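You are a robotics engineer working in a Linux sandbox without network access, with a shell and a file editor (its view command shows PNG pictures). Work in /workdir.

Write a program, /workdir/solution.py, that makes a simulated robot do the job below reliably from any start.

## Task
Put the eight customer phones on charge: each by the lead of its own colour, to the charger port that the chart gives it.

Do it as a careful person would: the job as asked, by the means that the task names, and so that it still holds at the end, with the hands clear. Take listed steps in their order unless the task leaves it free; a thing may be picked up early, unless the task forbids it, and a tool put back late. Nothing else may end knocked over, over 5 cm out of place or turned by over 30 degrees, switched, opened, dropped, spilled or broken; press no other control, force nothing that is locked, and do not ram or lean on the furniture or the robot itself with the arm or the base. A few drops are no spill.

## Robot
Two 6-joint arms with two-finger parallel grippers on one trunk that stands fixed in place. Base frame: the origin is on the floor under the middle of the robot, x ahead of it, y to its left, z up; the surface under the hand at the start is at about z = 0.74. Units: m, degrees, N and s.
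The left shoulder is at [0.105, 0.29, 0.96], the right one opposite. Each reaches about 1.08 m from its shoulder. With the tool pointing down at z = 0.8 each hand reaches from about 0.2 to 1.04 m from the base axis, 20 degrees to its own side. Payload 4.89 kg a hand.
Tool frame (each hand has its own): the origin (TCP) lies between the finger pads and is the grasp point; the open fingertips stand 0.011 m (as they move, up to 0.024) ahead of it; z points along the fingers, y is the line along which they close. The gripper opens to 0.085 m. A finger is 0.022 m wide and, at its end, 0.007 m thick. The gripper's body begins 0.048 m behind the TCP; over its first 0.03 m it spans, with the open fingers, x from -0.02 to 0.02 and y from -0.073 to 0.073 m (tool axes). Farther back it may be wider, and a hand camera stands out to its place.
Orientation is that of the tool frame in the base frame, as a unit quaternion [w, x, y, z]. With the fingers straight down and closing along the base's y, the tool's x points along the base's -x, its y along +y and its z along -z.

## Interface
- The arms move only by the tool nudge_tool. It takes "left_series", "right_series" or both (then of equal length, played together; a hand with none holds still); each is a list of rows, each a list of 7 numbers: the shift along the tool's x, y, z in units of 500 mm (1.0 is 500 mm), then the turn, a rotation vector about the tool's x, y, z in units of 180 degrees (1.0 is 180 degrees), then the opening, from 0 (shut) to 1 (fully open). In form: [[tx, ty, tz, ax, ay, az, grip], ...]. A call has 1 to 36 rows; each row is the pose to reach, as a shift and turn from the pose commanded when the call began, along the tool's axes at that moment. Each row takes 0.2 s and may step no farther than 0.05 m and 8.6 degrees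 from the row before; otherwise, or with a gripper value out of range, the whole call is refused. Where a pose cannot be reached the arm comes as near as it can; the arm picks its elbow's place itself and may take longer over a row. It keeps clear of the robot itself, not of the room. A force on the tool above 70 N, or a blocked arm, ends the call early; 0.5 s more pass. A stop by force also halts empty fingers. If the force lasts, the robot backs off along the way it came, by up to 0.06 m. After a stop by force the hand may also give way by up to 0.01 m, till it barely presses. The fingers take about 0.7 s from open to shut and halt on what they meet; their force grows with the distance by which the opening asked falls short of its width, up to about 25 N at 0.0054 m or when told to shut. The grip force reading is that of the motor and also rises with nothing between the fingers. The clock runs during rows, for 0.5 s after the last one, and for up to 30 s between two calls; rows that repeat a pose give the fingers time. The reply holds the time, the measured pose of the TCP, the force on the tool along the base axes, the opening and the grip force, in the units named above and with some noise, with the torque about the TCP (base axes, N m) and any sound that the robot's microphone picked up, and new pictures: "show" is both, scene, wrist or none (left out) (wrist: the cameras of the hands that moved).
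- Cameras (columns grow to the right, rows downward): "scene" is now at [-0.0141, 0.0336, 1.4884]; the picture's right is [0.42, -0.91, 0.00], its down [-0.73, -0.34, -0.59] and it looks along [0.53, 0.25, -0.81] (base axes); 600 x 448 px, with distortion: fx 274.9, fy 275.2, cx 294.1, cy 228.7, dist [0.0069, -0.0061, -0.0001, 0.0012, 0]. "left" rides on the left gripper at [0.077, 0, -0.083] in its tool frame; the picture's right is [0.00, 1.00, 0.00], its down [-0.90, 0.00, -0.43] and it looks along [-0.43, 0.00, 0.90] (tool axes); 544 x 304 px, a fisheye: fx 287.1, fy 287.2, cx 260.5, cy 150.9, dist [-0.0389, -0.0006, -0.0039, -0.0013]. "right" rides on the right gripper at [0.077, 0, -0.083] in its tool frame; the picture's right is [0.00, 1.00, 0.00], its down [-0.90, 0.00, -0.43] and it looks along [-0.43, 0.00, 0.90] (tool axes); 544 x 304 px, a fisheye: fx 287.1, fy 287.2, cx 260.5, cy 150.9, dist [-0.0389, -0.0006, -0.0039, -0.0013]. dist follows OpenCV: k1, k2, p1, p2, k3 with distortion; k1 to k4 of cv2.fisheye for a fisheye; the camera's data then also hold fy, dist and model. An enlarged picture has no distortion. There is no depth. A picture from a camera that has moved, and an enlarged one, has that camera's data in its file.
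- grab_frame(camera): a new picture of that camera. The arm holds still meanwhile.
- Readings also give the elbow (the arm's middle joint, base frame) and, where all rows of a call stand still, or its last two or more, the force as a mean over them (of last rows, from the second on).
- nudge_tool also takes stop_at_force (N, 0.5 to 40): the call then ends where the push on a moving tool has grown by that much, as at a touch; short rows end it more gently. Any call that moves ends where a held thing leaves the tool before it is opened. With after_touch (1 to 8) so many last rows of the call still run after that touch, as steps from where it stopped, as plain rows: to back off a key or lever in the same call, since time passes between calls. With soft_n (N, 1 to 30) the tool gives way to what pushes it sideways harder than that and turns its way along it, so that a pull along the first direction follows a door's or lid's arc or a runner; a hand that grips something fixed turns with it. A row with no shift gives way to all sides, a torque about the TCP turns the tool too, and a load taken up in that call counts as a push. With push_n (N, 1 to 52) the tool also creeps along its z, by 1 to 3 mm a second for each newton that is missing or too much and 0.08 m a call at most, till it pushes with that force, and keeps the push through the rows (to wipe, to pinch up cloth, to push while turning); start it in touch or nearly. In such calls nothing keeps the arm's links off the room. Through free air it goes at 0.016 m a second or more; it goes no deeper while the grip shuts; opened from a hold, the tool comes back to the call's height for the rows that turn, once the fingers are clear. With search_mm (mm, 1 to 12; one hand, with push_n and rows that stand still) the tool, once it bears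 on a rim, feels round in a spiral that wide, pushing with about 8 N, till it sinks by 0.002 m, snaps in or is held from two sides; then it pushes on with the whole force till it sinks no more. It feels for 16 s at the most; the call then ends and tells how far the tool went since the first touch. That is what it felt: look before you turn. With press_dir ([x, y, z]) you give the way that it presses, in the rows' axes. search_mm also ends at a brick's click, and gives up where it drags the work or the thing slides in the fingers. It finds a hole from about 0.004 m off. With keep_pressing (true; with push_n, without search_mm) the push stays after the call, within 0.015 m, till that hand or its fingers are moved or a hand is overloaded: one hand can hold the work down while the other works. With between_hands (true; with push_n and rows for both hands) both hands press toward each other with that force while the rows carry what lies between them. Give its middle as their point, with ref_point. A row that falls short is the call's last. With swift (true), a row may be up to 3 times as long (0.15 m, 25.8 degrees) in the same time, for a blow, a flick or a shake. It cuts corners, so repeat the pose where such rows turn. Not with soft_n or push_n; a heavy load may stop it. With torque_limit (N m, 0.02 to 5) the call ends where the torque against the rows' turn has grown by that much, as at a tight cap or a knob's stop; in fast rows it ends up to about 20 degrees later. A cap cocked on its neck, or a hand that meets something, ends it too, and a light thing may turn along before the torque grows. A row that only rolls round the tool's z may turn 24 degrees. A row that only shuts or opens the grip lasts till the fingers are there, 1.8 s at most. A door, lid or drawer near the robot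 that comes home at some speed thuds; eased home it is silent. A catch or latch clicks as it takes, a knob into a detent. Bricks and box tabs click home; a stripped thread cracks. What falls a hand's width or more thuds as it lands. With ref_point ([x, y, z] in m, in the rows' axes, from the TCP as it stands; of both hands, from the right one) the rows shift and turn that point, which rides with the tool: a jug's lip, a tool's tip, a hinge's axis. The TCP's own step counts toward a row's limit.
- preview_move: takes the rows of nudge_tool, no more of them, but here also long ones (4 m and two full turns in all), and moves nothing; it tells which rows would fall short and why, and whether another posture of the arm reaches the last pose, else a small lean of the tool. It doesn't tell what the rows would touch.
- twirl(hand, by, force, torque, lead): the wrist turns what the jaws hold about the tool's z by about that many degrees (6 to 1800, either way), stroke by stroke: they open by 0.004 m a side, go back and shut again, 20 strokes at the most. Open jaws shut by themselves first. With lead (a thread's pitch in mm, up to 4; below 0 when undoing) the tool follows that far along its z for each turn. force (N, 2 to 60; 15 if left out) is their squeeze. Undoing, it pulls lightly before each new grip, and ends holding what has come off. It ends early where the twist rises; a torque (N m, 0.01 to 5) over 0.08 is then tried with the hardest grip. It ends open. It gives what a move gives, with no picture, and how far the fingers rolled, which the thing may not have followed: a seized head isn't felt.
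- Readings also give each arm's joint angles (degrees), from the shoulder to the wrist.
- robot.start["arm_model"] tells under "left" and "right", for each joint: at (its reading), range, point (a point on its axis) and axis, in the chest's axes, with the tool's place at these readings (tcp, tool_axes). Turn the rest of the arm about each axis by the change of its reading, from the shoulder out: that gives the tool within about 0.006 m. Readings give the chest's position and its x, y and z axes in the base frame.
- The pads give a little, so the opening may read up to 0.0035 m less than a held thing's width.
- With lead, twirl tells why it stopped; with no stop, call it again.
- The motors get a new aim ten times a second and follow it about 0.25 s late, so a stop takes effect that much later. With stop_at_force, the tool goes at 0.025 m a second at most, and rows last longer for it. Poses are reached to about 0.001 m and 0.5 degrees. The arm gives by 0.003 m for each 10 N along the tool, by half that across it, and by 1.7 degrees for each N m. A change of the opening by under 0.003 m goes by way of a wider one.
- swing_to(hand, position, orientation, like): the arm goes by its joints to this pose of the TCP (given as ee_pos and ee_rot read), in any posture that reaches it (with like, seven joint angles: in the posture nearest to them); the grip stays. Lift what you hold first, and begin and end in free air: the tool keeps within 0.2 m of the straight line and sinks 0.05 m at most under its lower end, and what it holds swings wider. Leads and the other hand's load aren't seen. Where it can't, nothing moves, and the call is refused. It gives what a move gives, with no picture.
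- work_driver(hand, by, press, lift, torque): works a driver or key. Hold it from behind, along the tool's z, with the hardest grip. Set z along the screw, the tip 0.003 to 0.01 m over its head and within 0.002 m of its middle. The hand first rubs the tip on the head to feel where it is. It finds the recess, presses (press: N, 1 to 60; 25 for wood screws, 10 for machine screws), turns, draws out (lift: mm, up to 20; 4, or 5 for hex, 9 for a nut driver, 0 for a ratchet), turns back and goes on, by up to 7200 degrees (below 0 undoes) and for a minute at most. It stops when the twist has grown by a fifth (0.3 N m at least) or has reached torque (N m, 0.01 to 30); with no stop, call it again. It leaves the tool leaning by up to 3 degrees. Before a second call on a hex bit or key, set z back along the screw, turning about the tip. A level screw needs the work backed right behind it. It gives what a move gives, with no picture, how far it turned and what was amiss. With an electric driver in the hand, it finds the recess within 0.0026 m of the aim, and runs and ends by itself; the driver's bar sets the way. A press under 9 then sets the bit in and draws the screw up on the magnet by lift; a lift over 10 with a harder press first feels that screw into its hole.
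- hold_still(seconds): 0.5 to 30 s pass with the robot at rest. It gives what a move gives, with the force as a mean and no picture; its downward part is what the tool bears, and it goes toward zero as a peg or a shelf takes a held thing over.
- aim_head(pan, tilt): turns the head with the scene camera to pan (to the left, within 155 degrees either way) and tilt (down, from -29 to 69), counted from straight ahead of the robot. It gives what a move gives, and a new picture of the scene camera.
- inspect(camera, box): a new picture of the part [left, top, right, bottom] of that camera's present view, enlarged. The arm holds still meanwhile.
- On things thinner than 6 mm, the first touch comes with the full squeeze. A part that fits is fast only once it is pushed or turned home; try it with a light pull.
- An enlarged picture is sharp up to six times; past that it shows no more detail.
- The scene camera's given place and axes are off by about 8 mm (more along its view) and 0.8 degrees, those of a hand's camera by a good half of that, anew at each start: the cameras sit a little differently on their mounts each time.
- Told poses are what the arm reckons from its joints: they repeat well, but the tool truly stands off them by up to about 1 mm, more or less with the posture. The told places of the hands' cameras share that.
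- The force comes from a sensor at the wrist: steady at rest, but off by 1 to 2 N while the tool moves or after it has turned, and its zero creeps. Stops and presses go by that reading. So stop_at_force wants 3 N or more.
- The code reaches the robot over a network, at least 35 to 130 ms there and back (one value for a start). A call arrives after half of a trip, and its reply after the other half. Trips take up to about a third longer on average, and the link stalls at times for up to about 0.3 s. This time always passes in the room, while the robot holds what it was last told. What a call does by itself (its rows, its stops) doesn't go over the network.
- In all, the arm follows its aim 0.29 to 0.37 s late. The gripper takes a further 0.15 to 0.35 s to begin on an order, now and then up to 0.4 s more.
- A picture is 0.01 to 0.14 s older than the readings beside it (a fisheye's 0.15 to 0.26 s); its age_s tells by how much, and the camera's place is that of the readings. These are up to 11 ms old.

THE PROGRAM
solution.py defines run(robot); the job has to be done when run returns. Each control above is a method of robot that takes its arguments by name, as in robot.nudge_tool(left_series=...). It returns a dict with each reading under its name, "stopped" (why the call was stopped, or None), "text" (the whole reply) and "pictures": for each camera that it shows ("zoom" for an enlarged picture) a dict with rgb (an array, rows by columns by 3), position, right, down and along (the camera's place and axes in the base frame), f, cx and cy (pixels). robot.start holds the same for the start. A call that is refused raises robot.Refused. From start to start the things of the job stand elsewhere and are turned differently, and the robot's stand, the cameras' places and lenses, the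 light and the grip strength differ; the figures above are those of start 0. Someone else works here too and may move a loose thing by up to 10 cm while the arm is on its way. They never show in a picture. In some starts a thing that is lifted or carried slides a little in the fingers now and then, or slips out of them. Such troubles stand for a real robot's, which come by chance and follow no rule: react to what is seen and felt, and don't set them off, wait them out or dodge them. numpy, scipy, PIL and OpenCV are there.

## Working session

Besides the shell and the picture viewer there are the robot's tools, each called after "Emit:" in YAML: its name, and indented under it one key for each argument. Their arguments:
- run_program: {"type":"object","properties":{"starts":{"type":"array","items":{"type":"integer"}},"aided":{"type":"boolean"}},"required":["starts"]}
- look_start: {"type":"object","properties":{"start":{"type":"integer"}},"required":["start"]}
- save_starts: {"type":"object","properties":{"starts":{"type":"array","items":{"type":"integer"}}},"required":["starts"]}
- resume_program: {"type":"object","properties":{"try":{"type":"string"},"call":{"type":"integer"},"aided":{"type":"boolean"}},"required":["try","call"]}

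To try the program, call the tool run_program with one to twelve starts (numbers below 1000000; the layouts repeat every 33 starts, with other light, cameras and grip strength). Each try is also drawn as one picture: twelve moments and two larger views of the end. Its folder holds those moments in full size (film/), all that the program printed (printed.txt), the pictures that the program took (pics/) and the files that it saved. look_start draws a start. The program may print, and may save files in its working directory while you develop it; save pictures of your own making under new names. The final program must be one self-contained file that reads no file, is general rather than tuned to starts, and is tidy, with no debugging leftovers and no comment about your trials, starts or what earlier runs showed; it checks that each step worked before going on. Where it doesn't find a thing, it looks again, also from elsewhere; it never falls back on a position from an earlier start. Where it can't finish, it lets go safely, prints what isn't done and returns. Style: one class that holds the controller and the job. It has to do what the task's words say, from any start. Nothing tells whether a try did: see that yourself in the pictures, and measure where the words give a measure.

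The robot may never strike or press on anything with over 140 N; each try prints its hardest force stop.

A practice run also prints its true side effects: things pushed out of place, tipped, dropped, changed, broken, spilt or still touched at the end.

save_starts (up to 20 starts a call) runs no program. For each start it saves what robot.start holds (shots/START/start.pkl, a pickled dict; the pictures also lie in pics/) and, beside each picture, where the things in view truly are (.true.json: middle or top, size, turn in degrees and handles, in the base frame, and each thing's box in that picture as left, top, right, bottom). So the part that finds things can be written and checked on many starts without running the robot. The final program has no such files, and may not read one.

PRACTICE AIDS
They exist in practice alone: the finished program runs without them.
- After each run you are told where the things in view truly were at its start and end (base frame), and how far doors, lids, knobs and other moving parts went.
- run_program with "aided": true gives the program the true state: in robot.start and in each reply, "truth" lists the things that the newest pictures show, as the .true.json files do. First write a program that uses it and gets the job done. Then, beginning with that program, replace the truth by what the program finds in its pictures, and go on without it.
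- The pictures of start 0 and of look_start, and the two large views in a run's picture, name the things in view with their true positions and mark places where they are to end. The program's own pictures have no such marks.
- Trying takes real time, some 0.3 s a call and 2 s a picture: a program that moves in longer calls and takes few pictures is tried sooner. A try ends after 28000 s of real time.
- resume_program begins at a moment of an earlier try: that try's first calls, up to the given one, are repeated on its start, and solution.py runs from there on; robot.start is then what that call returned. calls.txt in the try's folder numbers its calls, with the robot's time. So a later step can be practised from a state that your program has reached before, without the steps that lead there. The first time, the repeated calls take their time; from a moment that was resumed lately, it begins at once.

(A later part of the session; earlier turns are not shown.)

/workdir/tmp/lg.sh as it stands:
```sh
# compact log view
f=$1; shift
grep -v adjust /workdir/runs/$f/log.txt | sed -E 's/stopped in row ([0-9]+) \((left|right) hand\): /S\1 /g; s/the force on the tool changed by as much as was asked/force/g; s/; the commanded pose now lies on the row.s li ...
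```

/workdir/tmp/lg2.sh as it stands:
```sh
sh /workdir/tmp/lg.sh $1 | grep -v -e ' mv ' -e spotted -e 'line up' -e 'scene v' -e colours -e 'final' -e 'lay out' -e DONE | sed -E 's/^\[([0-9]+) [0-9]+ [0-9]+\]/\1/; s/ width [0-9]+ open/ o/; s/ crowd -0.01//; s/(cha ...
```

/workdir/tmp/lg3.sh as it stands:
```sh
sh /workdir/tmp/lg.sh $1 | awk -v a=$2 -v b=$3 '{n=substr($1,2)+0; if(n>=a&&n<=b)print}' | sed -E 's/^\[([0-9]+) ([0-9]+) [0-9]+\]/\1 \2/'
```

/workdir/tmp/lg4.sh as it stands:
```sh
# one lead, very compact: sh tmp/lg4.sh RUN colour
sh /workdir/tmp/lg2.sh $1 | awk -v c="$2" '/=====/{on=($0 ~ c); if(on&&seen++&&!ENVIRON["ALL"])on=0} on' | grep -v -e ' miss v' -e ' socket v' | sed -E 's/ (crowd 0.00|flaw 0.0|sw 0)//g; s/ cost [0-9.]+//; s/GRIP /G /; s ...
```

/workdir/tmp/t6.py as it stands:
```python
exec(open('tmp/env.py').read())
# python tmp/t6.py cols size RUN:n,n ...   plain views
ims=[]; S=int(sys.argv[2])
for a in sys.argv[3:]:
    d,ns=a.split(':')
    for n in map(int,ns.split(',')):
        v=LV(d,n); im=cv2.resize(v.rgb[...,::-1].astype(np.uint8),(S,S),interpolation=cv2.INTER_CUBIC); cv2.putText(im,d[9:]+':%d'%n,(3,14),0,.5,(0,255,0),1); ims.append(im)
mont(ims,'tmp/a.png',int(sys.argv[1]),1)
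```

Emit:
run_program:
  starts: [400,401,402,403,404,405,406,407,408,409,410,411]

```text
start 400: the program ran to its end; ended at 895 s after 460 calls; force stops 0; side effects: none; picture: runs/031_start400/film.png
truly, at the start (base frame, m): red lead middle [0.714, 0.609, 0.742]; red charger plug middle [0.72, 0.508, 0.744], turned 15.0 degrees; red phone plug middle [0.757, 0.518, 0.744], turned 111.0 degrees; blue lead middle [0.681, 0.52, 0.742]; blue phone plug middle [0.747, 0.441, 0.744], turned 149.0 degrees; yellow lead middle [0.575, 0.641, 0.742]; yellow charger plug middle [0.541, 0.563, 0.744], turned -29.0 degrees; yellow phone plug middle [0.573, 0.543, 0.745], turned -48.0 degrees; green lead middle [0.454, 0.626, 0.742]; green charger plug middle [0.424, 0.53, 0.744], turned -7.0 degrees; green phone plug middle [0.461, 0.526, 0.744], turned 86.0 degrees; white lead middle [0.441, -0.025, 0.742]; white charger plug middle [0.46, 0.074, 0.744], turned -22.0 degrees; white phone plug middle [0.495, 0.06, 0.744], turned 25.0 degrees; orange lead middle [0.504, 0.119, 0.742]; orange charger plug middle [0.434, 0.194, 0.744], turned 20.0 degrees
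truly, at the end (base frame, m): red lead middle [0.598, 0.433, 0.867]; red charger plug middle [0.528, 0.379, 0.814], turned -90.0 degrees; red phone plug middle [0.638, 0.423, 0.893], turned 92.0 degrees; blue lead middle [0.578, 0.396, 0.879]; blue charger plug middle [0.528, 0.409, 0.814], turned -90.0 degrees; blue phone plug middle [0.637, 0.389, 0.898], turned -93.0 degrees; yellow lead middle [0.583, 0.348, 0.853]; yellow charger plug middle [0.529, 0.319, 0.814], turned -90.0 degrees; yellow phone plug middle [0.639, 0.355, 0.874], turned -72.0 degrees; green lead middle [0.578, 0.36, 0.889]; green charger plug middle [0.528, 0.349, 0.814], turned -90.0 degrees; green phone plug middle [0.638, 0.321, 0.893], turned -88.0 degrees; white lead middle [0.614, 0.243, 0.864]; white charger plug middle [0.528, 0.229, 0.814], turned 89.0 degrees; white phone plug middle [0.638, 0.286, 0.897], turned -92.0 degrees; orange lead middle [0.583, 0.263, 0.85]
All eight phones are on charge.
END seated 16 pics 123 real 1868 MISS:orch |895|

start 401: the program ran to its end; ended at 792 s after 412 calls; force stops 0; side effects: none; picture: runs/031_start401/film.png
truly, at the start (base frame, m): red lead middle [0.738, 0.623, 0.744]; red charger plug middle [0.748, 0.521, 0.744], turned 16.0 degrees; red phone plug middle [0.783, 0.535, 0.744], turned 22.0 degrees; blue lead middle [0.689, 0.626, 0.742]; blue charger plug middle [0.648, 0.534, 0.744], turned -14.0 degrees; blue phone plug middle [0.683, 0.525, 0.744], turned 66.0 degrees; yellow lead middle [0.591, 0.589, 0.742]; yellow charger plug middle [0.568, 0.491, 0.744], turned -2.0 degrees; yellow phone plug middle [0.606, 0.488, 0.745], turned -45.0 degrees; green lead middle [0.373, 0.573, 0.742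]; green charger plug middle [0.397, 0.475, 0.744], turned 25.0 degrees; green phone plug middle [0.432, 0.491, 0.744], turned 118.0 degrees; white lead middle [0.483, 0.069, 0.742]; white charger plug middle [0.443, 0.162, 0.744], turned 12.0 degrees; white phone plug middle [0.48, 0.17, 0.744], turned 94.0 degrees; orange lead middle [0.585, -0.024, 0.742]
truly, at the end (base frame, m): red lead middle [0.604, 0.428, 0.856]; red charger plug middle [0.528, 0.38, 0.814], turned -90.0 degrees; red phone plug middle [0.638, 0.423, 0.893], turned 89.0 degrees; blue lead middle [0.594, 0.428, 0.874]; blue charger plug middle [0.528, 0.409, 0.814], turned -90.0 degrees; blue phone plug middle [0.638, 0.389, 0.897], turned -88.0 degrees; yellow lead middle [0.598, 0.371, 0.878]; yellow charger plug middle [0.528, 0.319, 0.814], turned -89.0 degrees; yellow phone plug middle [0.638, 0.353, 0.873], turned 38.0 degrees; green lead middle [0.567, 0.309, 0.871]; green charger plug middle [0.528, 0.349, 0.813], turned -90.0 degrees; green phone plug middle [0.638, 0.321, 0.893], turned 93.0 degrees; white lead middle [0.574, 0.249, 0.862]; white charger plug middle [0.528, 0.229, 0.814], turned 88.0 degrees; white phone plug middle [0.638, 0.287, 0.897], turned -93.0 degrees; orange lead middle [0.599, 0.239, 0.869]
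All eight phones are on charge.
END seated 16 pics 111 real 1730 lay:puph |792|

start 402: the program ran to its end; ended at 1263 s after 639 calls; force stops 0; side effects: none; picture: runs/031_start402/film.png
truly, at the start (base frame, m): red lead middle [0.84, 0.556, 0.743]; red charger plug middle [0.869, 0.464, 0.745], turned 31.0 degrees; red phone plug middle [0.905, 0.474, 0.744], turned 131.0 degrees; blue lead middle [0.863, 0.452, 0.742]; yellow lead middle [0.752, 0.52, 0.742]; yellow charger plug middle [0.757, 0.419, 0.744], turned 14.0 degrees; yellow phone plug middle [0.794, 0.426, 0.745], turned -29.0 degrees; green lead middle [0.484, 0.493, 0.742]; green charger plug middle [0.5, 0.393, 0.744], turned 20.0 degrees; green phone plug middle [0.535, 0.406, 0.744], turned 113.0 degrees; white lead middle [0.56, -0.016, 0.742]; white charger plug middle [0.497, 0.063, 0.744], turned 28.0 degrees; white phone plug middle [0.53, 0.08, 0.744], turned 110.0 degrees; orange lead middle [0.672, -0.077, 0.742]; orange charger plug middle [0.638, 0.018, 0.744], turned 8.0 degrees; orange phone plug middle [0.676, 0.025, 0.745], turned -10.0 degrees
truly, at the end (base frame, m): red lead middle [0.716, 0.374, 0.88]; red charger plug middle [0.629, 0.329, 0.814], turned -91.0 degrees; red phone plug middle [0.738, 0.374, 0.894], turned 92.0 degrees; blue lead middle [0.664, 0.339, 0.87]; blue charger plug middle [0.628, 0.359, 0.814], turned -89.0 degrees; blue phone plug middle [0.738, 0.339, 0.897], turned 93.0 degrees; yellow lead middle [0.664, 0.315, 0.865]; yellow charger plug middle [0.628, 0.269, 0.814], turned -89.0 degrees; yellow phone plug middle [0.738, 0.305, 0.873], turned -11.0 degrees; green lead middle [0.666, 0.292, 0.9];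 green charger plug middle [0.628, 0.299, 0.814], turned -89.0 degrees; green phone plug middle [0.738, 0.271, 0.893], turned 89.0 degrees; white lead middle [0.677, 0.204, 0.859]; white charger plug middle [0.629, 0.179, 0.814], turned 89.0 degrees; white phone plug middle [0.738, 0.237, 0.897], turned -92.0 degrees; orange lead middle [0.667, 0.259, 0.897]
The blue lead: the fingers did not close on it.
All eight phones are on charge.
END seated 16 pics 166 real 2572 lay:blph MISS:blph STICKS:blph T:the_fingers_did_not UNPLUG:blch lay:grph lay:grph lay:grph lay:grph lay:grph lay:grph lay:orph lay:orph lay:orph lay:puph |1262|

start 403: the program ran to its end; ended at 788 s after 407 calls; force stops 0; side effects: none; picture: runs/031_start403/film.png
truly, at the start (base frame, m): red lead middle [0.931, 0.501, 0.742]; red charger plug middle [0.867, 0.426, 0.744], turned -35.0 degrees; red phone plug middle [0.899, 0.404, 0.744], turned 63.0 degrees; blue lead middle [0.78, 0.582, 0.742]; blue charger plug middle [0.789, 0.482, 0.744], turned 16.0 degrees; blue phone plug middle [0.826, 0.492, 0.744], turned 104.0 degrees; yellow lead middle [0.579, 0.526, 0.742]; yellow charger plug middle [0.545, 0.431, 0.744], turned -9.0 degrees; yellow phone plug middle [0.582, 0.424, 0.745], turned -51.0 degrees; green lead middle [0.447, 0.461, 0.742]; green charger plug middle [0.463, 0.362, 0.744], turned 20.0 degrees; green phone plug middle [0.498, 0.375, 0.744], turned 113.0 degrees; white lead middle [0.556, 0.071, 0.742]; white charger plug middle [0.54, 0.171, 0.744], turned -1.0 degrees; white phone plug middle [0.578, 0.17, 0.744], turned 80.0 degrees; orange lead middle [0.654, -0.028, 0.742]
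truly, at the end (base frame, m): red lead middle [0.702, 0.434, 0.866]; red charger plug middle [0.628, 0.379, 0.814], turned -90.0 degrees; red phone plug middle [0.738, 0.423, 0.893], turned 93.0 degrees; blue lead middle [0.665, 0.426, 0.884]; blue charger plug middle [0.628, 0.407, 0.815], turned -90.0 degrees; blue phone plug middle [0.738, 0.389, 0.897], turned 91.0 degrees; yellow lead middle [0.698, 0.371, 0.878]; yellow charger plug middle [0.628, 0.319, 0.814], turned -89.0 degrees; yellow phone plug middle [0.738, 0.353, 0.873], turned 46.0 degrees; green lead middle [0.656, 0.325, 0.884]; green charger plug middle [0.628, 0.349, 0.814], turned -90.0 degrees; green phone plug middle [0.738, 0.321, 0.893], turned 90.0 degrees; white lead middle [0.678, 0.25, 0.86]; white charger plug middle [0.628, 0.228, 0.814], turned 90.0 degrees; white phone plug middle [0.738, 0.287, 0.897], turned -93.0 degrees; orange lead middle [0.708, 0.274, 0.864]
All eight phones are on charge.
END seated 16 pics 118 real 1614 lay:reph |788|

start 404: the program ran to its end; ended at 979 s after 509 calls; force stops 0; side effects: none; picture: runs/031_start404/film.png
truly, at the start (base frame, m): red lead middle [0.898, 0.594, 0.742]; red charger plug middle [0.895, 0.493, 0.744], turned 9.0 degrees; red phone plug middle [0.932, 0.499, 0.744], turned 101.0 degrees; blue lead middle [0.837, 0.483, 0.742]; yellow lead middle [0.758, 0.61, 0.742]; yellow charger plug middle [0.702, 0.526, 0.744], turned -23.0 degrees; yellow phone plug middle [0.737, 0.51, 0.745], turned -65.0 degrees; green lead middle [0.575, 0.535, 0.742]; green charger plug middle [0.553, 0.436, 0.744], turned -1.0 degrees; green phone plug middle [0.591, 0.435, 0.744], turned 92.0 degrees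; white lead middle [0.572, 0.116, 0.742]; white charger plug middle [0.549, 0.214, 0.744], turned 3.0 degrees; white phone plug middle [0.587, 0.215, 0.744], turned 85.0 degrees; orange lead middle [0.722, 0.017, 0.743]; orange charger plug middle [0.709, 0.117, 0.744], turned -2.0 degrees; orange phone plug middle [0.746, 0.116, 0.745], turned -6.0 degrees
truly, at the end (base frame, m): red lead middle [0.751, 0.426, 0.878]; red charger plug middle [0.678, 0.38, 0.814], turned -91.0 degrees; red phone plug middle [0.788, 0.423, 0.893], turned 88.0 degrees; blue lead middle [0.711, 0.426, 0.879]; blue charger plug middle [0.678, 0.409, 0.814], turned -89.0 degrees; blue phone plug middle [0.788, 0.389, 0.897], turned 91.0 degrees; yellow lead middle [0.749, 0.371, 0.877]; yellow charger plug middle [0.678, 0.319, 0.814], turned -90.0 degrees; yellow phone plug middle [0.788, 0.353, 0.873], turned 42.0 degrees; green lead middle [0.738, 0.365, 0.877]; green charger plug middle [0.678, 0.349, 0.813], turned -90.0 degrees; green phone plug middle [0.788, 0.321, 0.893], turned 88.0 degrees; white lead middle [0.727, 0.255, 0.859]; white charger plug middle [0.678, 0.228, 0.814], turned 90.0 degrees; white phone plug middle [0.789, 0.287, 0.897], turned -92.0 degrees; orange lead middle [0.757, 0.275, 0.884]
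All eight phones are on charge.
END seated 16 pics 136 real 1979 lay:reph lay:reph MISS:blch lay:blph lay:blph lay:grph lay:grph |979|

start 405: the program ran to its end; ended at 1216 s after 581 calls; force stops 0; side effects: none; picture: runs/031_start405/film.png
truly, at the start (base frame, m): red lead middle [0.766, 0.581, 0.742]; red charger plug middle [0.781, 0.484, 0.744], turned 20.0 degrees; red phone plug middle [0.806, 0.487, 0.744], turned 110.0 degrees; blue lead middle [0.693, 0.535, 0.742]; blue charger plug middle [0.687, 0.436, 0.744], turned 5.0 degrees; blue phone plug middle [0.722, 0.437, 0.744], turned 133.0 degrees; yellow lead middle [0.613, 0.583, 0.742]; yellow charger plug middle [0.586, 0.485, 0.744], turned 5.0 degrees; yellow phone plug middle [0.624, 0.487, 0.745], turned -169.0 degrees; green lead middle [0.442, 0.526, 0.742]; green charger plug middle [0.406, 0.432, 0.744], turned -10.0 degrees; green phone plug middle [0.443, 0.426, 0.744], turned 83.0 degrees; white lead middle [0.433, 0.101, 0.742]; white charger plug middle [0.474, 0.193, 0.744], turned -35.0 degrees; white phone plug middle [0.505, 0.171, 0.744], turned 47.0 degrees; orange lead middle [0.556, -0.012, 0.742]
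truly, at the end (base frame, m): red lead middle [0.654, 0.384, 0.875]; red charger plug middle [0.578, 0.33, 0.814], turned -91.0 degrees; red phone plug middle [0.688, 0.373, 0.893], turned 93.0 degrees; blue lead middle [0.641, 0.385, 0.882]; blue charger plug middle [0.578, 0.359, 0.813], turned -89.0 degrees; blue phone plug middle [0.688, 0.339, 0.897], turned 93.0 degrees; yellow lead middle [0.638, 0.325, 0.873]; yellow charger plug middle [0.579, 0.269, 0.814], turned -91.0 degrees; yellow phone plug middle [0.688, 0.305, 0.873], turned 43.0 degrees; green lead middle [0.61, 0.309, 0.888]; green charger plug middle [0.578, 0.299, 0.813], turned -89.0 degrees; green phone plug middle [0.688, 0.271, 0.893], turned 92.0 degrees; white lead middle [0.626, 0.204, 0.864]; white charger plug middle [0.578, 0.178, 0.814], turned 91.0 degrees; white phone plug middle [0.688, 0.237, 0.897], turned -92.0 degrees; orange lead middle [0.657, 0.231, 0.884]
The purple lead: it has shifted in the fingers.
The purple lead: its plug did not go into the socket.
All eight phones are on charge.
END seated 16 pics 146 real 2658 lay:grph lay:grph MISS:puph T:it_has_shifted_in lay:puph MISS:puph MISS:puph MISS:puph T:its_plug_did_not lay:puph UNPLUG:puch |1216|

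start 406: the program ran to its end; ended at 955 s after 488 calls; force stops 0; side effects: none; picture: runs/031_start406/film.png
truly, at the start (base frame, m): red lead middle [0.795, 0.527, 0.742]; red charger plug middle [0.779, 0.427, 0.744], turned 2.0 degrees; red phone plug middle [0.817, 0.429, 0.744], turned 94.0 degrees; blue lead middle [0.652, 0.572, 0.742]; blue charger plug middle [0.632, 0.473, 0.744], turned -1.0 degrees; blue phone plug middle [0.67, 0.473, 0.744], turned 87.0 degrees; yellow lead middle [0.502, 0.581, 0.742]; yellow charger plug middle [0.511, 0.48, 0.744], turned 16.0 degrees; yellow phone plug middle [0.547, 0.489, 0.745], turned -26.0 degrees; green lead middle [0.431, 0.45, 0.742]; green charger plug middle [0.36, 0.379, 0.744], turned -34.0 degrees; green phone plug middle [0.391, 0.358, 0.744], turned 59.0 degrees; white lead middle [0.469, 0.039, 0.742]; white charger plug middle [0.425, 0.13, 0.744], turned 15.0 degrees; white phone plug middle [0.462, 0.139, 0.744], turned 96.0 degrees; orange lead middle [0.588, 0.001, 0.742]
truly, at the end (base frame, m): red lead middle [0.616, 0.423, 0.88]; red charger plug middle [0.529, 0.38, 0.814], turned -90.0 degrees; red phone plug middle [0.638, 0.423, 0.893], turned 91.0 degrees; blue lead middle [0.601, 0.434, 0.873]; blue charger plug middle [0.528, 0.409, 0.813], turned -90.0 degrees; blue phone plug middle [0.638, 0.389, 0.897], turned -88.0 degrees; yellow lead middle [0.588, 0.37, 0.881]; yellow charger plug middle [0.529, 0.32, 0.814], turned -91.0 degrees; yellow phone plug middle [0.638, 0.354, 0.873], turned 95.0 degrees; green lead middle [0.55, 0.326, 0.879]; green charger plug middle [0.528, 0.349, 0.814], turned -89.0 degrees; green phone plug middle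 [0.638, 0.321, 0.893], turned 92.0 degrees; white lead middle [0.576, 0.252, 0.861]; white charger plug middle [0.528, 0.229, 0.814], turned 90.0 degrees; white phone plug middle [0.639, 0.287, 0.897], turned -93.0 degrees; orange lead middle [0.607, 0.24, 0.87]
All eight phones are on charge.
END seated 16 pics 124 real 2022 lay:blph |955|

start 407: the program ran to its end; ended at 1030 s after 532 calls; force stops 0; side effects: none; picture: runs/031_start407/film.png
truly, at the start (base frame, m): red lead middle [0.817, 0.384, 0.742]; red phone plug middle [0.818, 0.284, 0.744], turned 81.0 degrees; blue lead middle [0.733, 0.521, 0.742]; blue charger plug middle [0.699, 0.426, 0.744], turned -9.0 degrees; blue phone plug middle [0.736, 0.42, 0.744], turned 79.0 degrees; yellow lead middle [0.638, 0.482, 0.742]; yellow charger plug middle [0.604, 0.387, 0.744], turned -9.0 degrees; yellow phone plug middle [0.641, 0.38, 0.745], turned -51.0 degrees; green lead middle [0.545, 0.542, 0.742]; green charger plug middle [0.541, 0.446, 0.744], turned 19.0 degrees; green phone plug middle [0.577, 0.459, 0.744], turned 169.0 degrees; white lead middle [0.466, -0.066, 0.742]; white charger plug middle [0.512, 0.023, 0.744], turned -38.0 degrees; white phone plug middle [0.542, -0.001, 0.744], turned 43.0 degrees; orange lead middle [0.657, -0.086, 0.742]; orange charger plug middle [0.633, 0.012, 0.744], turned 3.0 degrees
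truly, at the end (base frame, m): red lead middle [0.651, 0.333, 0.859]; red charger plug middle [0.578, 0.279, 0.814], turned -90.0 degrees; red phone plug middle [0.688, 0.323, 0.893], turned 93.0 degrees; blue lead middle [0.64, 0.336, 0.882]; blue charger plug middle [0.578, 0.309, 0.814], turned -90.0 degrees; blue phone plug middle [0.688, 0.289, 0.897], turned 93.0 degrees; yellow lead middle [0.648, 0.271, 0.877]; yellow charger plug middle [0.579, 0.219, 0.814], turned -91.0 degrees; yellow phone plug middle [0.688, 0.254, 0.873], turned 43.0 degrees; green lead middle [0.61, 0.244, 0.866]; green charger plug middle [0.578, 0.249, 0.813], turned -90.0 degrees; green phone plug middle [0.688, 0.221, 0.893], turned 89.0 degrees; white lead middle [0.638, 0.146, 0.868]; white charger plug middle [0.578, 0.129, 0.814], turned 90.0 degrees; white phone plug middle [0.688, 0.187, 0.897], turned -90.0 degrees; orange lead middle [0.65, 0.158, 0.872]
All eight phones are on charge.
END seated 16 pics 141 real 2058 lay:grph lay:grph lay:grph lay:grph lay:orph CABLE:orch lay:orca |1029|

start 408: the program ran to its end; ended at 747 s after 404 calls; force stops 0; side effects: none; picture: runs/031_start408/film.png
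truly, at the start (base frame, m): red lead middle [0.862, 0.569, 0.742]; red charger plug middle [0.84, 0.471, 0.744], turned -2.0 degrees; red phone plug middle [0.878, 0.47, 0.744], turned 90.0 degrees; blue lead middle [0.782, 0.666, 0.742]; blue charger plug middle [0.73, 0.579, 0.744], turned -20.0 degrees; blue phone plug middle [0.766, 0.566, 0.744], turned 68.0 degrees; yellow lead middle [0.67, 0.68, 0.742]; yellow charger plug middle [0.639, 0.585, 0.744], turned -10.0 degrees; yellow phone plug middle [0.677, 0.577, 0.745], turned -94.0 degrees; green lead middle [0.485, 0.546, 0.742]; green charger plug middle [0.521, 0.451, 0.744], turned 32.0 degrees; green phone plug middle [0.553, 0.471, 0.744], turned 125.0 degrees; white lead middle [0.535, 0.109, 0.742]; white charger plug middle [0.517, 0.208, 0.744], turned -1.0 degrees; white phone plug middle [0.555, 0.207, 0.744], turned 81.0 degrees; orange lead middle [0.672, 0.076, 0.742]
truly, at the end (base frame, m): red lead middle [0.698, 0.484, 0.864]; red charger plug middle [0.628, 0.429, 0.814], turned -91.0 degrees; red phone plug middle [0.738, 0.473, 0.893], turned 92.0 degrees; blue lead middle [0.654, 0.444, 0.88]; blue charger plug middle [0.628, 0.459, 0.814], turned -90.0 degrees; blue phone plug middle [0.738, 0.439, 0.897], turned 92.0 degrees; yellow lead middle [0.656, 0.407, 0.868]; yellow charger plug middle [0.628, 0.369, 0.814], turned -90.0 degrees; yellow phone plug middle [0.738, 0.405, 0.873], turned 59.0 degrees; green lead middle [0.65, 0.394, 0.892]; green charger plug middle [0.628, 0.399, 0.814], turned -90.0 degrees; green phone plug middle [0.738, 0.371, 0.893], turned 87.0 degrees; white lead middle [0.679, 0.307, 0.854]; white charger plug middle [0.628, 0.279, 0.814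], turned 88.0 degrees; white phone plug middle [0.738, 0.338, 0.897], turned -92.0 degrees; orange lead middle [0.706, 0.314, 0.871]
All eight phones are on charge.
END seated 16 pics 115 real 1622 |747|

start 409: the program ran to its end; ended at 789 s after 414 calls; force stops 0; side effects: none; picture: runs/031_start409/film.png
truly, at the start (base frame, m): red lead middle [0.761, 0.561, 0.742]; red charger plug middle [0.785, 0.463, 0.744], turned 25.0 degrees; red phone plug middle [0.819, 0.479, 0.744], turned 116.0 degrees; blue lead middle [0.703, 0.531, 0.742]; blue charger plug middle [0.703, 0.43, 0.744], turned 11.0 degrees; blue phone plug middle [0.74, 0.437, 0.744], turned 99.0 degrees; yellow lead middle [0.593, 0.522, 0.742]; yellow charger plug middle [0.621, 0.424, 0.744], turned 26.0 degrees; yellow phone plug middle [0.655, 0.44, 0.745], turned -16.0 degrees; green lead middle [0.503, 0.555, 0.742]; green charger plug middle [0.44, 0.476, 0.744], turned -28.0 degrees; green phone plug middle [0.474, 0.458, 0.744], turned 65.0 degrees; white lead middle [0.544, -0.006, 0.743]; white charger plug middle [0.477, 0.068, 0.744], turned 31.0 degrees; white phone plug middle [0.509, 0.089, 0.744], turned -163.0 degrees; orange lead middle [0.576, -0.089, 0.742]
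truly, at the end (base frame, m): red lead middle [0.673, 0.365, 0.873]; red charger plug middle [0.578, 0.33, 0.814], turned -90.0 degrees; red phone plug middle [0.688, 0.373, 0.893], turned 92.0 degrees; blue lead middle [0.651, 0.381, 0.876]; blue charger plug middle [0.578, 0.359, 0.813], turned -89.0 degrees; blue phone plug middle [0.688, 0.339, 0.897], turned 92.0 degrees; yellow lead middle [0.676, 0.296, 0.863]; yellow charger plug middle [0.579, 0.269, 0.814], turned -90.0 degrees; yellow phone plug middle [0.688, 0.305, 0.873], turned -19.0 degrees; green lead middle [0.597, 0.289, 0.892]; green charger plug middle [0.578, 0.299, 0.814], turned -90.0 degrees; green phone plug middle [0.689, 0.271, 0.893], turned 92.0 degrees; white lead middle [0.628, 0.207, 0.858]; white charger plug middle [0.578, 0.179, 0.814], turned 88.0 degrees; white phone plug middle [0.688, 0.237, 0.897], turned -92.0 degrees; orange lead middle [0.663, 0.257, 0.907]
All eight phones are on charge.
END seated 16 pics 113 real 1619 |788|

start 410: the program ran to its end; ended at 985 s after 500 calls; force stops 0; side effects: none; picture: runs/031_start410/film.png
truly, at the start (base frame, m): red lead middle [0.804, 0.453, 0.742]; red charger plug middle [0.752, 0.367, 0.744], turned -20.0 degrees; red phone plug middle [0.787, 0.354, 0.744], turned 71.0 degrees; blue lead middle [0.626, 0.468, 0.742]; blue charger plug middle [0.636, 0.367, 0.744], turned 16.0 degrees; blue phone plug middle [0.672, 0.378, 0.744], turned 104.0 degrees; yellow lead middle [0.513, 0.484, 0.742]; yellow charger plug middle [0.556, 0.392, 0.744], turned 36.0 degrees; yellow phone plug middle [0.587, 0.414, 0.745], turned -6.0 degrees; green lead middle [0.396, 0.513, 0.742]; green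 charger plug middle [0.44, 0.422, 0.744], turned 37.0 degrees; green phone plug middle [0.47, 0.445, 0.744], turned 130.0 degrees; white lead middle [0.397, -0.006, 0.742]; white charger plug middle [0.41, 0.094, 0.744], turned -18.0 degrees; white phone plug middle [0.446, 0.082, 0.744], turned 63.0 degrees; orange lead middle [0.584, -0.121, 0.742]
truly, at the end (base frame, m): red lead middle [0.606, 0.265, 0.905]; red charger plug middle [0.528, 0.279, 0.814], turned -90.0 degrees; red phone plug middle [0.638, 0.323, 0.893], turned -90.0 degrees; blue lead middle [0.617, 0.343, 0.878]; blue charger plug middle [0.528, 0.311, 0.814], turned -90.0 degrees; blue phone plug middle [0.638, 0.289, 0.897], turned -91.0 degrees; yellow lead middle [0.614, 0.238, 0.853]; yellow charger plug middle [0.529, 0.219, 0.814], turned -91.0 degrees; yellow phone plug middle [0.638, 0.255, 0.873], turned -61.0 degrees; green lead middle [0.604, 0.27, 0.887]; green charger plug middle [0.529, 0.249, 0.814], turned -90.0 degrees; green phone plug middle [0.638, 0.222, 0.893], turned 92.0 degrees; white lead middle [0.589, 0.144, 0.872]; white charger plug middle [0.529, 0.129, 0.814], turned 90.0 degrees; white phone plug middle [0.638, 0.187, 0.897], turned -90.0 degrees; orange lead middle [0.603, 0.198, 0.884]
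The red lead has come out of the phone.
All eight phones are on charge.
END seated 16 pics 142 real 1963 lay:blph UNPLUG:rech |984|

start 411: the program ran to its end; ended at 2032 s after 1034 calls; force stops 0; side effects: none; picture: runs/031_start411/film.png
truly, at the start (base frame, m): red lead middle [0.778, 0.583, 0.742]; red charger plug middle [0.727, 0.497, 0.745], turned -20.0 degrees; red phone plug middle [0.762, 0.484, 0.744], turned 80.0 degrees; blue lead middle [0.685, 0.48, 0.743]; blue charger plug middle [0.73, 0.424, 0.744], turned 1.0 degrees; blue phone plug middle [0.768, 0.425, 0.744], turned 142.0 degrees; yellow lead middle [0.601, 0.518, 0.742]; yellow charger plug middle [0.635, 0.423, 0.744], turned 30.0 degrees; yellow phone plug middle [0.669, 0.441, 0.745], turned -57.0 degrees; green lead middle [0.453, 0.541, 0.742]; green charger plug middle [0.448, 0.44, 0.744], turned 9.0 degrees; green phone plug middle [0.486, 0.446, 0.744], turned 102.0 degrees; white lead middle [0.433, -0.006, 0.742]; white charger plug middle [0.402, 0.09, 0.744], turned 7.0 degrees; white phone plug middle [0.439, 0.095, 0.744], turned 89.0 degrees; orange lead middle [0.546, -0.065, 0.743]
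truly, at the end (base frame, m): red lead middle [0.602, 0.374, 0.852]; red charger plug middle [0.528, 0.33, 0.814], turned -91.0 degrees; red phone plug middle [0.638, 0.373, 0.893], turned 91.0 degrees; blue lead middle [0.606, 0.386, 0.865]; blue charger plug middle [0.528, 0.359, 0.814], turned -89.0 degrees; blue phone plug middle [0.638, 0.339, 0.897], turned 88.0 degrees; yellow lead middle [0.576, 0.301, 0.846]; yellow charger plug middle [0.528, 0.27, 0.814], turned 89.0 degrees; yellow phone plug middle [0.638, 0.305, 0.873], turned -49.0 degrees; green lead middle [0.548, 0.278, 0.882]; green charger plug middle [0.528, 0.299, 0.814], turned -90.0 degrees; green phone plug middle [0.638, 0.271, 0.893], turned 92.0 degrees; white lead middle [0.577, 0.206, 0.859]; white charger plug middle [0.528, 0.179, 0.814], turned 92.0 degrees; white phone plug middle [0.638, 0.237, 0.897], turned -93.0 degrees; orange lead middle [0.62, 0.223, 0.893]
The orange lead: the arm did not arrive (stopped in row 7 (left hand): the held thing left the tool; the commanded pose is now the measured one).
The orange lead: no free way for the arm.
The orange lead: no free way for the arm.
The orange lead: no free way for the arm.
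The orange lead: no free way for the arm.
The orange lead: the arm did not arrive (stopped in row 9 (left hand): the held thing left the tool; the commanded pose is now the measured one).
All eight phones are on charge.
END seated 16 pics 284 real 3957 lay:blph lay:orph lay:orph CABLE:orch lay:orca UNPLUG:orch lay:orph T:the_arm_did_not CABLE:orch lay:orca CABLE:orch lay:orca lay:orph UNPLUG:orch lay:puph UNPLUG:orch T:no_free_way_for T:no_free_way_for T:no_free_way_for T:no_free_way_for CABLE:orch lay:orca T:the_arm_did_not lay:orph lay:orph lay:orph |2032|
```

```bash
cd /workdir; grep -c -e "leant on" -e "was blocked" runs/031_*/log.txt | grep -v ':0'; ALL=1 sh tmp/lg4.sh 031_start411 orange | cut -c1-230 | head -90
```

```text
319 ===== orange ; sv [-.19 .] 87 ; sv [-.08 -.24] 88
327 m90 (49 -220 4.3 | 82 0 93) .97 ; G d0 s85 x-1 flaw .7 k93
334 RELEASE (-162 -122 5.3 | 92 0 93) ; sv [-.16 -.34] 91 ; sv [-.14 -.34] 92
344 m94 (-164 -121 4.4 | 108 18 175) .94 ; G d0 s85 x-1 k175
351 RELEASE (-217 -51 7.8 | 105 -0 175) ; sv [-.16 -.26] 95 ; sv [-.23 -.1] 96 ; sv [-.22 -.1] 97
363 m99 (-202 -55 5.2 | 55 -8 99) .67
363 m99 (-202 -56 6.1 | 56 -8 137) .89 ; G None ; GRIP cable left d0 s85 x1 k0 ; sv [-.13 .02] 100
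380 m102 (-75 9.9 4.2 | 73 1 -1) .90 ; G d1 s42 x1 flaw .2 k-1
387 hv103 .97 ; T3(2.9) ; sv [-.19 -.05] 104 ; sv [-.19 .] 105 ; sv [-.08 -.24] 106 ; sv [-.09 .21] 107 ; sv [ .19 -.23] 108 
407 UNPLUG
421 m112 (-238 -159 5.9 | -93 7 6) .00 ; G None ; sv [-.24 -.17] 113 ; sv [-.09 -.05] 114 ; sv [-.12 -.03] 115
431 m117 (-150 21 5.2 | -179 1 49) .97 ; G d0 s85 x1 k49
438 RELEASE (-222 -79 6.1 | 145 0 49) ; sv [-.05 -.2] 118
446 m120 (-182 -153 9.6 | -165 3 35) .60
446 m120 (-183 -155 6.4 | -164 -0 22) .93 ; G None
450 m122 (-182 -155 6.1 | -164 -0 22) .93 ; G d1 s58 x1 flaw 3.2 k11
456 TROUBLE the arm did not arrive (S7 the held thing left the tool) ; sv [-.26 -.06] 123 ; sv [-.19 -.09] 124 ; sv [-.19 -.09] 125 ; G cable left d0 s85 x-1 k0 ; sv [-.08 -.24 0
503 m134 (-98 -114 4.9 | -40 0 64) .94 ; G d0 s85 x-1 flaw .2 k64
510 RELEASE (-99 -220 5.4 | -80 0 64) ; sv [-.14 -.01] 135
518 m137 (-180 20 4.0 | 19 -0 -4) .91 ; G d0 s90 x-1 flaw .9 k-4
530 m139 (-119 172 5.9 | 143 -0 -24) .96
532 m140 (-119 172 5.9 | 143 -0 -24) .95 ; G d0 s85 x1 flaw 3.6 k-24
545 m142 (-175 126 4.3 | 147 -0 -2) .96
547 m143 (-175 126 4.4 | 147 -0 -2) .96 ; G d1 s58 x1 flaw .3 k-2
554 hv144 .92 ; T3(3.0) ; sv [-.19 -.05] 145 ; sv [-.19 .] 146 ; sv [-.08 -.24] 147 ; sv [-.09 .21] 148 ; sv [ .19 -.23] 149 
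574 UNPLUG
584 FAILED orange
702 ===== orange
706 m192 (-137 -122 3.9 | -72 0 4) .82
708 m193 (-137 -122 4.0 | -72 0 5) .87 ; G d1 s58 x1 flaw 1.0 k5
715 hv194 .98 ; T3(2.5) ; sv [-.19 -.05] 195 ; sv [-.19 .] 196 ; sv [-.08 -.24] 197 ; sv [-.09 .21] 198 ; sv [ .19 -.23] 199 ; 
735 UNPLUG
749 m203 (-231 -213 5.6 | -74 0 22) .96
751 m204 (-231 -213 5.8 | -74 -0 22) .96 ; G d0 s85 x1 flaw 3.1 k22
764 m206 (-146 -263 5.6 | -57 0 41) .96
766 m207 (-146 -263 6.2 | -57 0 42) .93 ; G d0 s85 x1 flaw .7 k42
779 m209 (-181 -251 7.4 | -38 -0 57) .93
781 m210 (-181 -250 7.8 | -38 -0 57) .93 ; G d0 s85 x-1 flaw 2.0 k50
794 m212 (-197 -177 8.3 | -55 -1 75) .92
796 m213 (-197 -177 8.3 | -55 -1 75) .93 ; G d0 s85 x1 flaw 1.5 k75
809 m215 (-190 -211 8.4 | -64 9 90) .92
811 m216 (-190 -211 8.3 | -64 9 90) .93 ; G d1 s50 x1 k90
815 TROUBLE no free way for the arm
825 m218 (-80 -275 7.3 | -50 19 90) .92
827 m219 (-80 -275 7.3 | -50 19 90) .93 ; G d1 s42 x1 k90
831 TROUBLE no free way for the arm
841 m221 (-146 -269 7.7 | -68 19 90) .91
843 m222 (-146 -269 7.6 | -68 19 91) .92 ; G d1 s42 x1 k91
847 TROUBLE no free way for the arm
857 m224 (-134 -318 7.5 | -76 20 90) .91
859 m225 (-134 -318 7.2 | -76 19 90) .83 ; G d1 s42 x1 k90
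863 TROUBLE no free way for the arm
873 m227 (-83 -202 7.6 | -94 13 -154) .43 ; G None ; sv [-.09 -.21] 228
879 m230 (-83 -204 13 | -96 2 -41) .46 ; G None
883 m232 (-84 -203 6.7 | -99 11 70) .45 ; G None ; sv [-.11 -.14] 233
889 m235 (-154 49 7.8 | 75 1 89) .00 ; G None ; GRIP cable left d0 s85 x1 k0 ; sv [-.11 .04] 236 ; sv [-.16 -.04] 237
908 m239 (-26 -155 6.4 | 37 13 -34) .92 ; G d0 s58 x1 k-36
913 TROUBLE the arm did not arrive (S9 the held thing left the tool) ; sv [-.05 -.18] 240 ; sv [-.15 -.05] 241
923 m243 (-111 -23 4.3 | 26 -0 136) .96 ; G d0 s85 x1 flaw .4 k136
929 RELEASE (-93 186 5.1 | 77 0 136) ; sv [-.14 -.02] 244
937 m246 (-90 174 6.6 | 11 -5 31) .95 ; G d0 s96 x-1 k31
944 RELEASE (-112 240 7.2 | 85 0 32)
946 FAILED orange
964 ===== orange ; sv [-.13 .03] 261
970 m263 (-102 231 4.8 | 32 -0 -0) .92 ; G d0 s85 x-1 flaw .2 k-0
977 RELEASE (-126 256 5.4 | 85 0 -0) ; sv [-.14 .04] 264
985 m266 (-144 -8.9 3.8 | 1 17 -10) .54 ; G None
989 m268 (-143 -12 4.7 | 1 17 -7) .96
991 m269 (-143 -12 4.8 | 1 17 -7) .96 ; G d1 s58 x1 k-7
998 hv270 .93 ; T3(2.5) ; sv [-.19 -.05] 271
1010 m273 (-116 -.1 4.6 | 105 0 37) .91 ; G d1 s42 x1 flaw .2 k37
1016 hv274 .84 ; T2(-.2)
```

```bash
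cd /workdir; grep -B6 -A3 "pop" runs/031_start410/log.txt | sed -E 's/stopped in row ([0-9]+) \(left hand\): the force on the tool changed.*/S\1 force/; s/ +/ /g' | cut -c1-170 | head -30
```

```text
[101 176 366] mv l 3 (143.5 174.5 74.5 | 106 0 0) err [-0.3 -0.2 0.4] F [ 0.2 0.1 -2.2] w 12.7 
[103 187 402] mv l 50 (-237.8 -156.6 35.7 | 58 0 -4) err [-0.4 0.5 0. ] F [-0.1 -0.9 -1.6] w 12.7 
[104 189 406] mv l 2 (-237.8 -156.8 25.5 | 58 0 -4) err [-0.4 0.3 -0.2] F [-0.7 -1.5 -1.1] w 12.7 
[104 189 406] RELEASE (-243.5 -168.4 5.7 | -122 -0 -0)
[105 190 408] mv l 1 (-237.9 -156.7 25.5 | 58 0 -4) err [-0.5 0.4 -0.2] F [-0.2 -1. -1.4] w 26.9 
[106 191 410] mv l 3 (-239.6 -155.3 75.7 | 58 0 -4) err [-0.3 0.6 0.1] F [-0.1 -1.5 -2. ] w 26.9 
[106 191 410] CHECK pops 1
[107 194 412] mv l 11 (-99.1 -7.9 313.1 | 82 -23 -32) err [-0.2 -0.1 -0.1] F [-1.6 -1.6 -1.8] w 85.2 
[110 199 422] mv l 17 (-13.4 211.1 377.0 | -25 -23 6) err [-0.1 0.4 0.5] F [-2.3 -3.4 -0.3] w 85.2 
[112 204 431] mv l 19 (13.6 -84.2 314.1 | -98 57 12) err [-0.4 -0.1 0.3] F [-1.8 -1.2 -0.1] w 85.2 
--
[418 840 1691] mv l 1 (96.4 -129.4 163.7 | 40 -73 -2) err [0.1 0.1 0.2] F [0.4 0.3 1.7] w 10.8 
[418 840 1691] FLUSH pink phone (-0.6 0.8 -0.7 | -0.3 -0.1 0.9) (0.1 0.7 -0.5 | 0.4 0.3 1.0)
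[419 842 1696] mv l 1 (96.0 -129.7 162.8 | 40 -73 -2) err [-0.4 -0.3 -0.9] F [0.3 0.5 0.4] w 18.5 
[420 843 1700] mv l 2 (69.3 -150.5 175.0 | 40 -73 -2) err [ 3.2 2.3 -0.4] F [ 0.6 -0.3 -0.8] w 18.5 left hand out of reach, approached as far as the arm can: row 2 (row 2
[420 843 1700] DONE pink
[421 843 1701] scene v113
[421 843 1701] CHECK pops 0
[422 848 1706] mv l 15 (-103.2 -121.0 307.8 | 62 -33 -31) err [ 0.3 -0.8 -0.1] F [ 1.2 0.1 -2. ] w 85.2 
[429 852 1719] mv l 12 (-47.8 154.3 346.2 | -4 -28 -4) err [-1.7 -0. -0.7] F [ 0.4 -0.8 -1.7] w 85.2 
[430 852 1721] seen 1.00 1.00 1.00 0.86 1.00 0.81 1.00 1.00 1.00 1.00 1.00 1.00 1.00 1.00 1.00 0.90 v120
--
[442 874 1748] mv l 9 (-143.6 212.2 287.6 | -14 27 2) err [ 0.4 0.3 -0.1] F [ 1.5 -0.6 -3.1] w 85.2 
[443 874 1750] survey [-0.22 0.24 0. ] 126
[443 874 1750] UNPLUG
[444 877 1753] mv l 13 (-45.0 75.8 115.6 | 0 -44 -0) err [-0.1 0.7 -0.3] F [ 0. -1.3 -1.1] w 23.3 
[445 879 1756] mv l 5 (-18.5 74.8 87.9 | 1 -44 -1) err [-1.3 -0.2 0.8] F [-3.6 -1. 2.2] w 22.8 
[446 881 1758] mv l 1 (-17.5 75.0 87.3 | 1 -44 -1) err [ 1. 0.2 -0.6] F [-1.4 -1. 0.7] w 16.8 
[447 883 1761] mv l 6 (-16.9 75.1 110.9 | 1 -44 -1) err [ 0.6 0.1 -0. ] F [-0.2 -0.9 -2.1] w 16.8 heard: pop
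[448 884 1765] mv l 3 (-85.9 75.0 133.1 | 0 -44 -0) err [11.3 -0. -4. ] F [ 0.5 -1. -0.9] w 16.8 left hand out of reach, approached as far as the arm can: row 3 (row 3: t
```

```bash
cd /workdir; python tmp/t6.py 4 400 031_start411:100,103,104,105,106,107,108,109,145,148,195,198; sh tmp/lg3.sh 031_start411 381 412 | cut -c1-150 | grep -v spotted | head -50; sh tmp/lg3.sh 031_start411 811 834 | cut -c1-150 | grep -v spotted
```

```text
381 740 mv l 2 (-84.1 -16.9 40.6 | -107 47 0) err [-0.3 -0.6 0.2] F [-0.9 -0.1 -1.9] w 31.1 
382 741 mv l 4 (-83.9 -16.8 24.8 | -107 48 0) err [-0.1 -0.5 0.4] F [-0.2 0.3 -1.9] w 31.1 
383 743 mv l 1 (-83.9 -16.8 24.7 | -107 48 0) err [-0.1 -0.5 0.3] F [-0.1 0.1 -1.4] w 16.8 
383 743 landing 190
384 746 mv l 3 (-91.3 -39.2 64.5 | -107 48 0) err [-0.3 0.1 0.2] F [-1. 0.1 -2.4] w 16.8 
386 756 mv l 43 (-44.8 -14.4 119.4 | -1 -42 -0) err [ 0.1 -0.4 -0.2] F [1.5 0.4 5.3] w 16.8 
387 756 hold v103 (0.9 -0.0 -0.3 | 1.1 -1.3 -0.2) 0.97 0.97 n1
388 758 mv l 5 (-21.0 -15.1 101.6 | -0 -43 -0) err [-0.1 -0.2 0.1] F [1.3 0.3 5.5] w 16.8 
389 761 mv l 15 (-20.7 -14.9 94.8 | -0 -44 -0) err [-0.4 -0.1 12.3] F [ 0.7 -0.4 0. ] w 16.8 S11 force
390 764 mv l 13 (-20.5 -15.1 86.9 | 0 -44 -1) err [ 0.2 -0.2 11.1] F [0. 0.3 1.4] w 16.8 heard: snap S13 force
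390 764 PUSH True calls 3 (2.9 0.3 -0.7 | -0.1 0.7 0.3)
391 766 mv l 1 (-20.7 -15.4 86.5 | -0 -44 -0) err [-0.2 -0.3 -0.4] F [-0.3 -1.4 1.3] w 24.1 
392 767 mv l 2 (-48.4 -14.6 115.0 | -0 -44 -0) err [-0.1 0.2 -0.6] F [ 0.3 -0.2 -1.1] w 24.1 
393 769 mv l 5 (-106.7 -26.9 167.3 | -10 -47 16) err [ 1.4 -0.3 0.4] F [ 0.2 -0.4 -0.4] w 24.1 
394 772 mv l 12 (-138.5 -31.4 298.9 | -24 16 7) err [-0.3 0.4 0.3] F [-2. 1.9 -4.6] w 85.1 
395 772 survey [-0.19 -0.05 0. ] 104
396 774 mv l 4 (-144.1 -31.6 297.7 | -25 18 5) err [ 0.2 -0.1 0.1] F [-1.8 2.1 -4.5] w 85.1 
397 774 survey [-0.19 0. 0. ] 105
398 777 mv l 9 (-45.6 -231.5 301.4 | -26 11 -2) err [ 0.9 0.4 -0.3] F [-1.9 1.7 -3.5] w 85.1 
399 777 survey [-0.08 -0.24 0. ] 106
400 781 mv l 12 (-30.3 147.0 293.8 | -16 19 1) err [-1.8 0.4 1.4] F [-2.3 1.5 -3.9] w 85.1 
401 781 survey [-0.09 0.21 0. ] 107
402 784 mv l 14 (199.0 -265.3 299.2 | -88 16 11) err [ 1.7 0.7 -0.5] F [-0.9 -0.7 -6.4] w 85.1 
403 784 survey [ 0.19 -0.23 0. ] 108
404 787 mv l 8 (280.2 -73.6 293.0 | -78 21 7) err [ 0.3 0.1 -0.4] F [-1.7 -0.5 -5.5] w 85.1 
405 787 survey [0.25 0. 0. ] 109
406 790 mv l 9 (264.6 155.5 290.2 | -59 21 6) err [ 0.6 -0.1 -1.9] F [-1.6 0.5 -5.5] w 85.1 
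407 790 survey [0.19 0.21 0. ] 110
407 790 UNPLUG
408 797 mv l 28 (-47.7 -15.4 115.9 | 0 -44 -0) err [ 0.6 -0.6 0.3] F [-0.2 -0.2 -0.3] w 22.7 
409 799 mv l 5 (-20.7 -15.4 86.6 | 0 -44 -1) err [-0.2 -0.3 -0.3] F [-0.7 0.4 0.1] w 22.7 
410 800 mv l 1 (-20.9 -15.2 86.8 | 1 -44 -1) err [-0.4 -0.1 -0.1] F [-0.9 0.9 0.4] w 17.1 
411 803 mv l 7 (-21.2 -15.4 112.2 | 1 -44 -1) err [-0.3 -0.2 -0. ] F [ 0.3 0.2 -0.9] w 17.1 heard: pop
412 804 mv l 3 (-100.6 -14.5 137.3 | 1 -44 -1) err [-0.1 0.6 0.4] F [-0.4 1. -0.8] w 17.1 
412 804 lay out
811 1599 measured [214, 215, 216] (-190.4 -211.6 8.3 | -64 9 90) 0.93
811 1599 GRIP charger left direct 1 slope 50 side 1 width 9 open 23 crowd 0.00 flaw 0.0 skew 90 sw 0 cost 6.5
812 1601 mv l 2 (-200.8 -190.0 41.8 | 117 31 0) err [ 0.2 0.2 -0.7] F [-3.6 6. 0.2] w 22.7 
813 1602 mv l 4 (-201.1 -189.9 26.7 | 117 31 0) err [-0.1 0.3 0.2] F [-4.1 6.2 0.6] w 22.7 
814 1604 mv l 1 (-201.1 -189.9 26.7 | 117 31 0) err [-0.1 0.3 0.2] F [-3.9 6.4 0.6] w 9.1 
814 1604 landing 190
815 1606 mv l 3 (-208.6 -175.1 72.1 | 117 31 0) err [-0.1 -0.1 0. ] F [-4.5 6.1 -0.3] w 8.8 
815 1606 TROUBLE RuntimeError: no free way for the arm
815 1606 lay out
817 1621 mv l 40 (-92.1 -255.4 35.3 | 97 40 -0) err [-0.4 0.8 -0.8] F [-5.6 6.1 -1.3] w 8.8 
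818 1622 mv l 2 (-91.2 -256.9 25.6 | 97 40 0) err [ 0.5 -0.7 -0.5] F [-4.2 5.8 -0.9] w 8.8 
819 1623 mv l 1 (-91.3 -256.9 25.7 | 97 40 0) err [-0.1 -0. 0.1] F [-4.5 6.1 -0.8] w 22.7 
820 1625 mv l 3 (-94.4 -235.3 68.9 | 96 40 -0) err [-0.2 0.5 0.3] F [-5.1 6.2 -1. ] w 22.7 
821 1626 mv l 2 (-96.9 -214.8 111.4 | 96 40 -0) err [-0.1 0.1 -0.1] F [-4.9 6.6 -0.9] w 22.7 
821 1626 line up orange charger (-88.6 -282.4 8.5 | -83 -0 90)
822 1628 mv l 6 (-188.5 -217.9 70.7 | 95 37 6) err [-0.1 1. 0.3] F [-4.4 6.3 -0.6] w 32.9 
824 1630 mv l 6 (-94.3 -231.1 64.1 | 97 48 0) err [0.4 0.2 0.3] F [-5.3 6.8 -0.5] w 22.7 
825 1630 measured [217, 218] (-80.8 -275.2 7.3 | -50 19 90) 0.92
826 1633 mv l 9 (-104.0 -247.0 75.3 | 130 29 0) err [ 0.5 -0.2 0.3] F [-3.4 6. 1.2] w 22.7 
827 1633 measured [217, 218, 219] (-80.7 -275.2 7.3 | -50 19 90) 0.93
827 1633 GRIP charger left direct 1 slope 42 side 1 width 9 open 23 crowd 0.00 flaw 0.0 skew 90 sw 0 cost 6.1
828 1635 mv l 2 (-94.9 -259.2 44.7 | 130 29 0) err [-0.3 -0.6 -0.2] F [-3.5 6. 1.4] w 22.7 
829 1636 mv l 4 (-93.9 -258.6 29.5 | 130 29 0) err [ 0.7 -0. 0.6] F [-3.9 6.1 1. ] w 22.7 
830 1638 mv l 1 (-94.0 -258.6 29.5 | 130 29 0) err [-0.1 -0. 0. ] F [-4.6 5.8 1.2] w 9.1 
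830 1638 landing 190
831 1641 mv l 3 (-103.9 -247.0 75.3 | 130 29 0) err [-0. -0.3 -0.2] F [-4.5 6.3 0.8] w 8.8 
831 1641 TROUBLE RuntimeError: no free way for the arm
831 1641 lay out
833 1656 mv l 42 (-149.1 -248.9 35.1 | 90 48 -0) err [ 1.7 -0.8 0.2] F [-4.8 6. -1.2] w 8.8 
834 1658 mv l 3 (-150.6 -248.1 24.7 | 90 48 -0) err [ 0.2 -0. -0.2] F [-5.7 6.9 -0.9] w 8.8 
```

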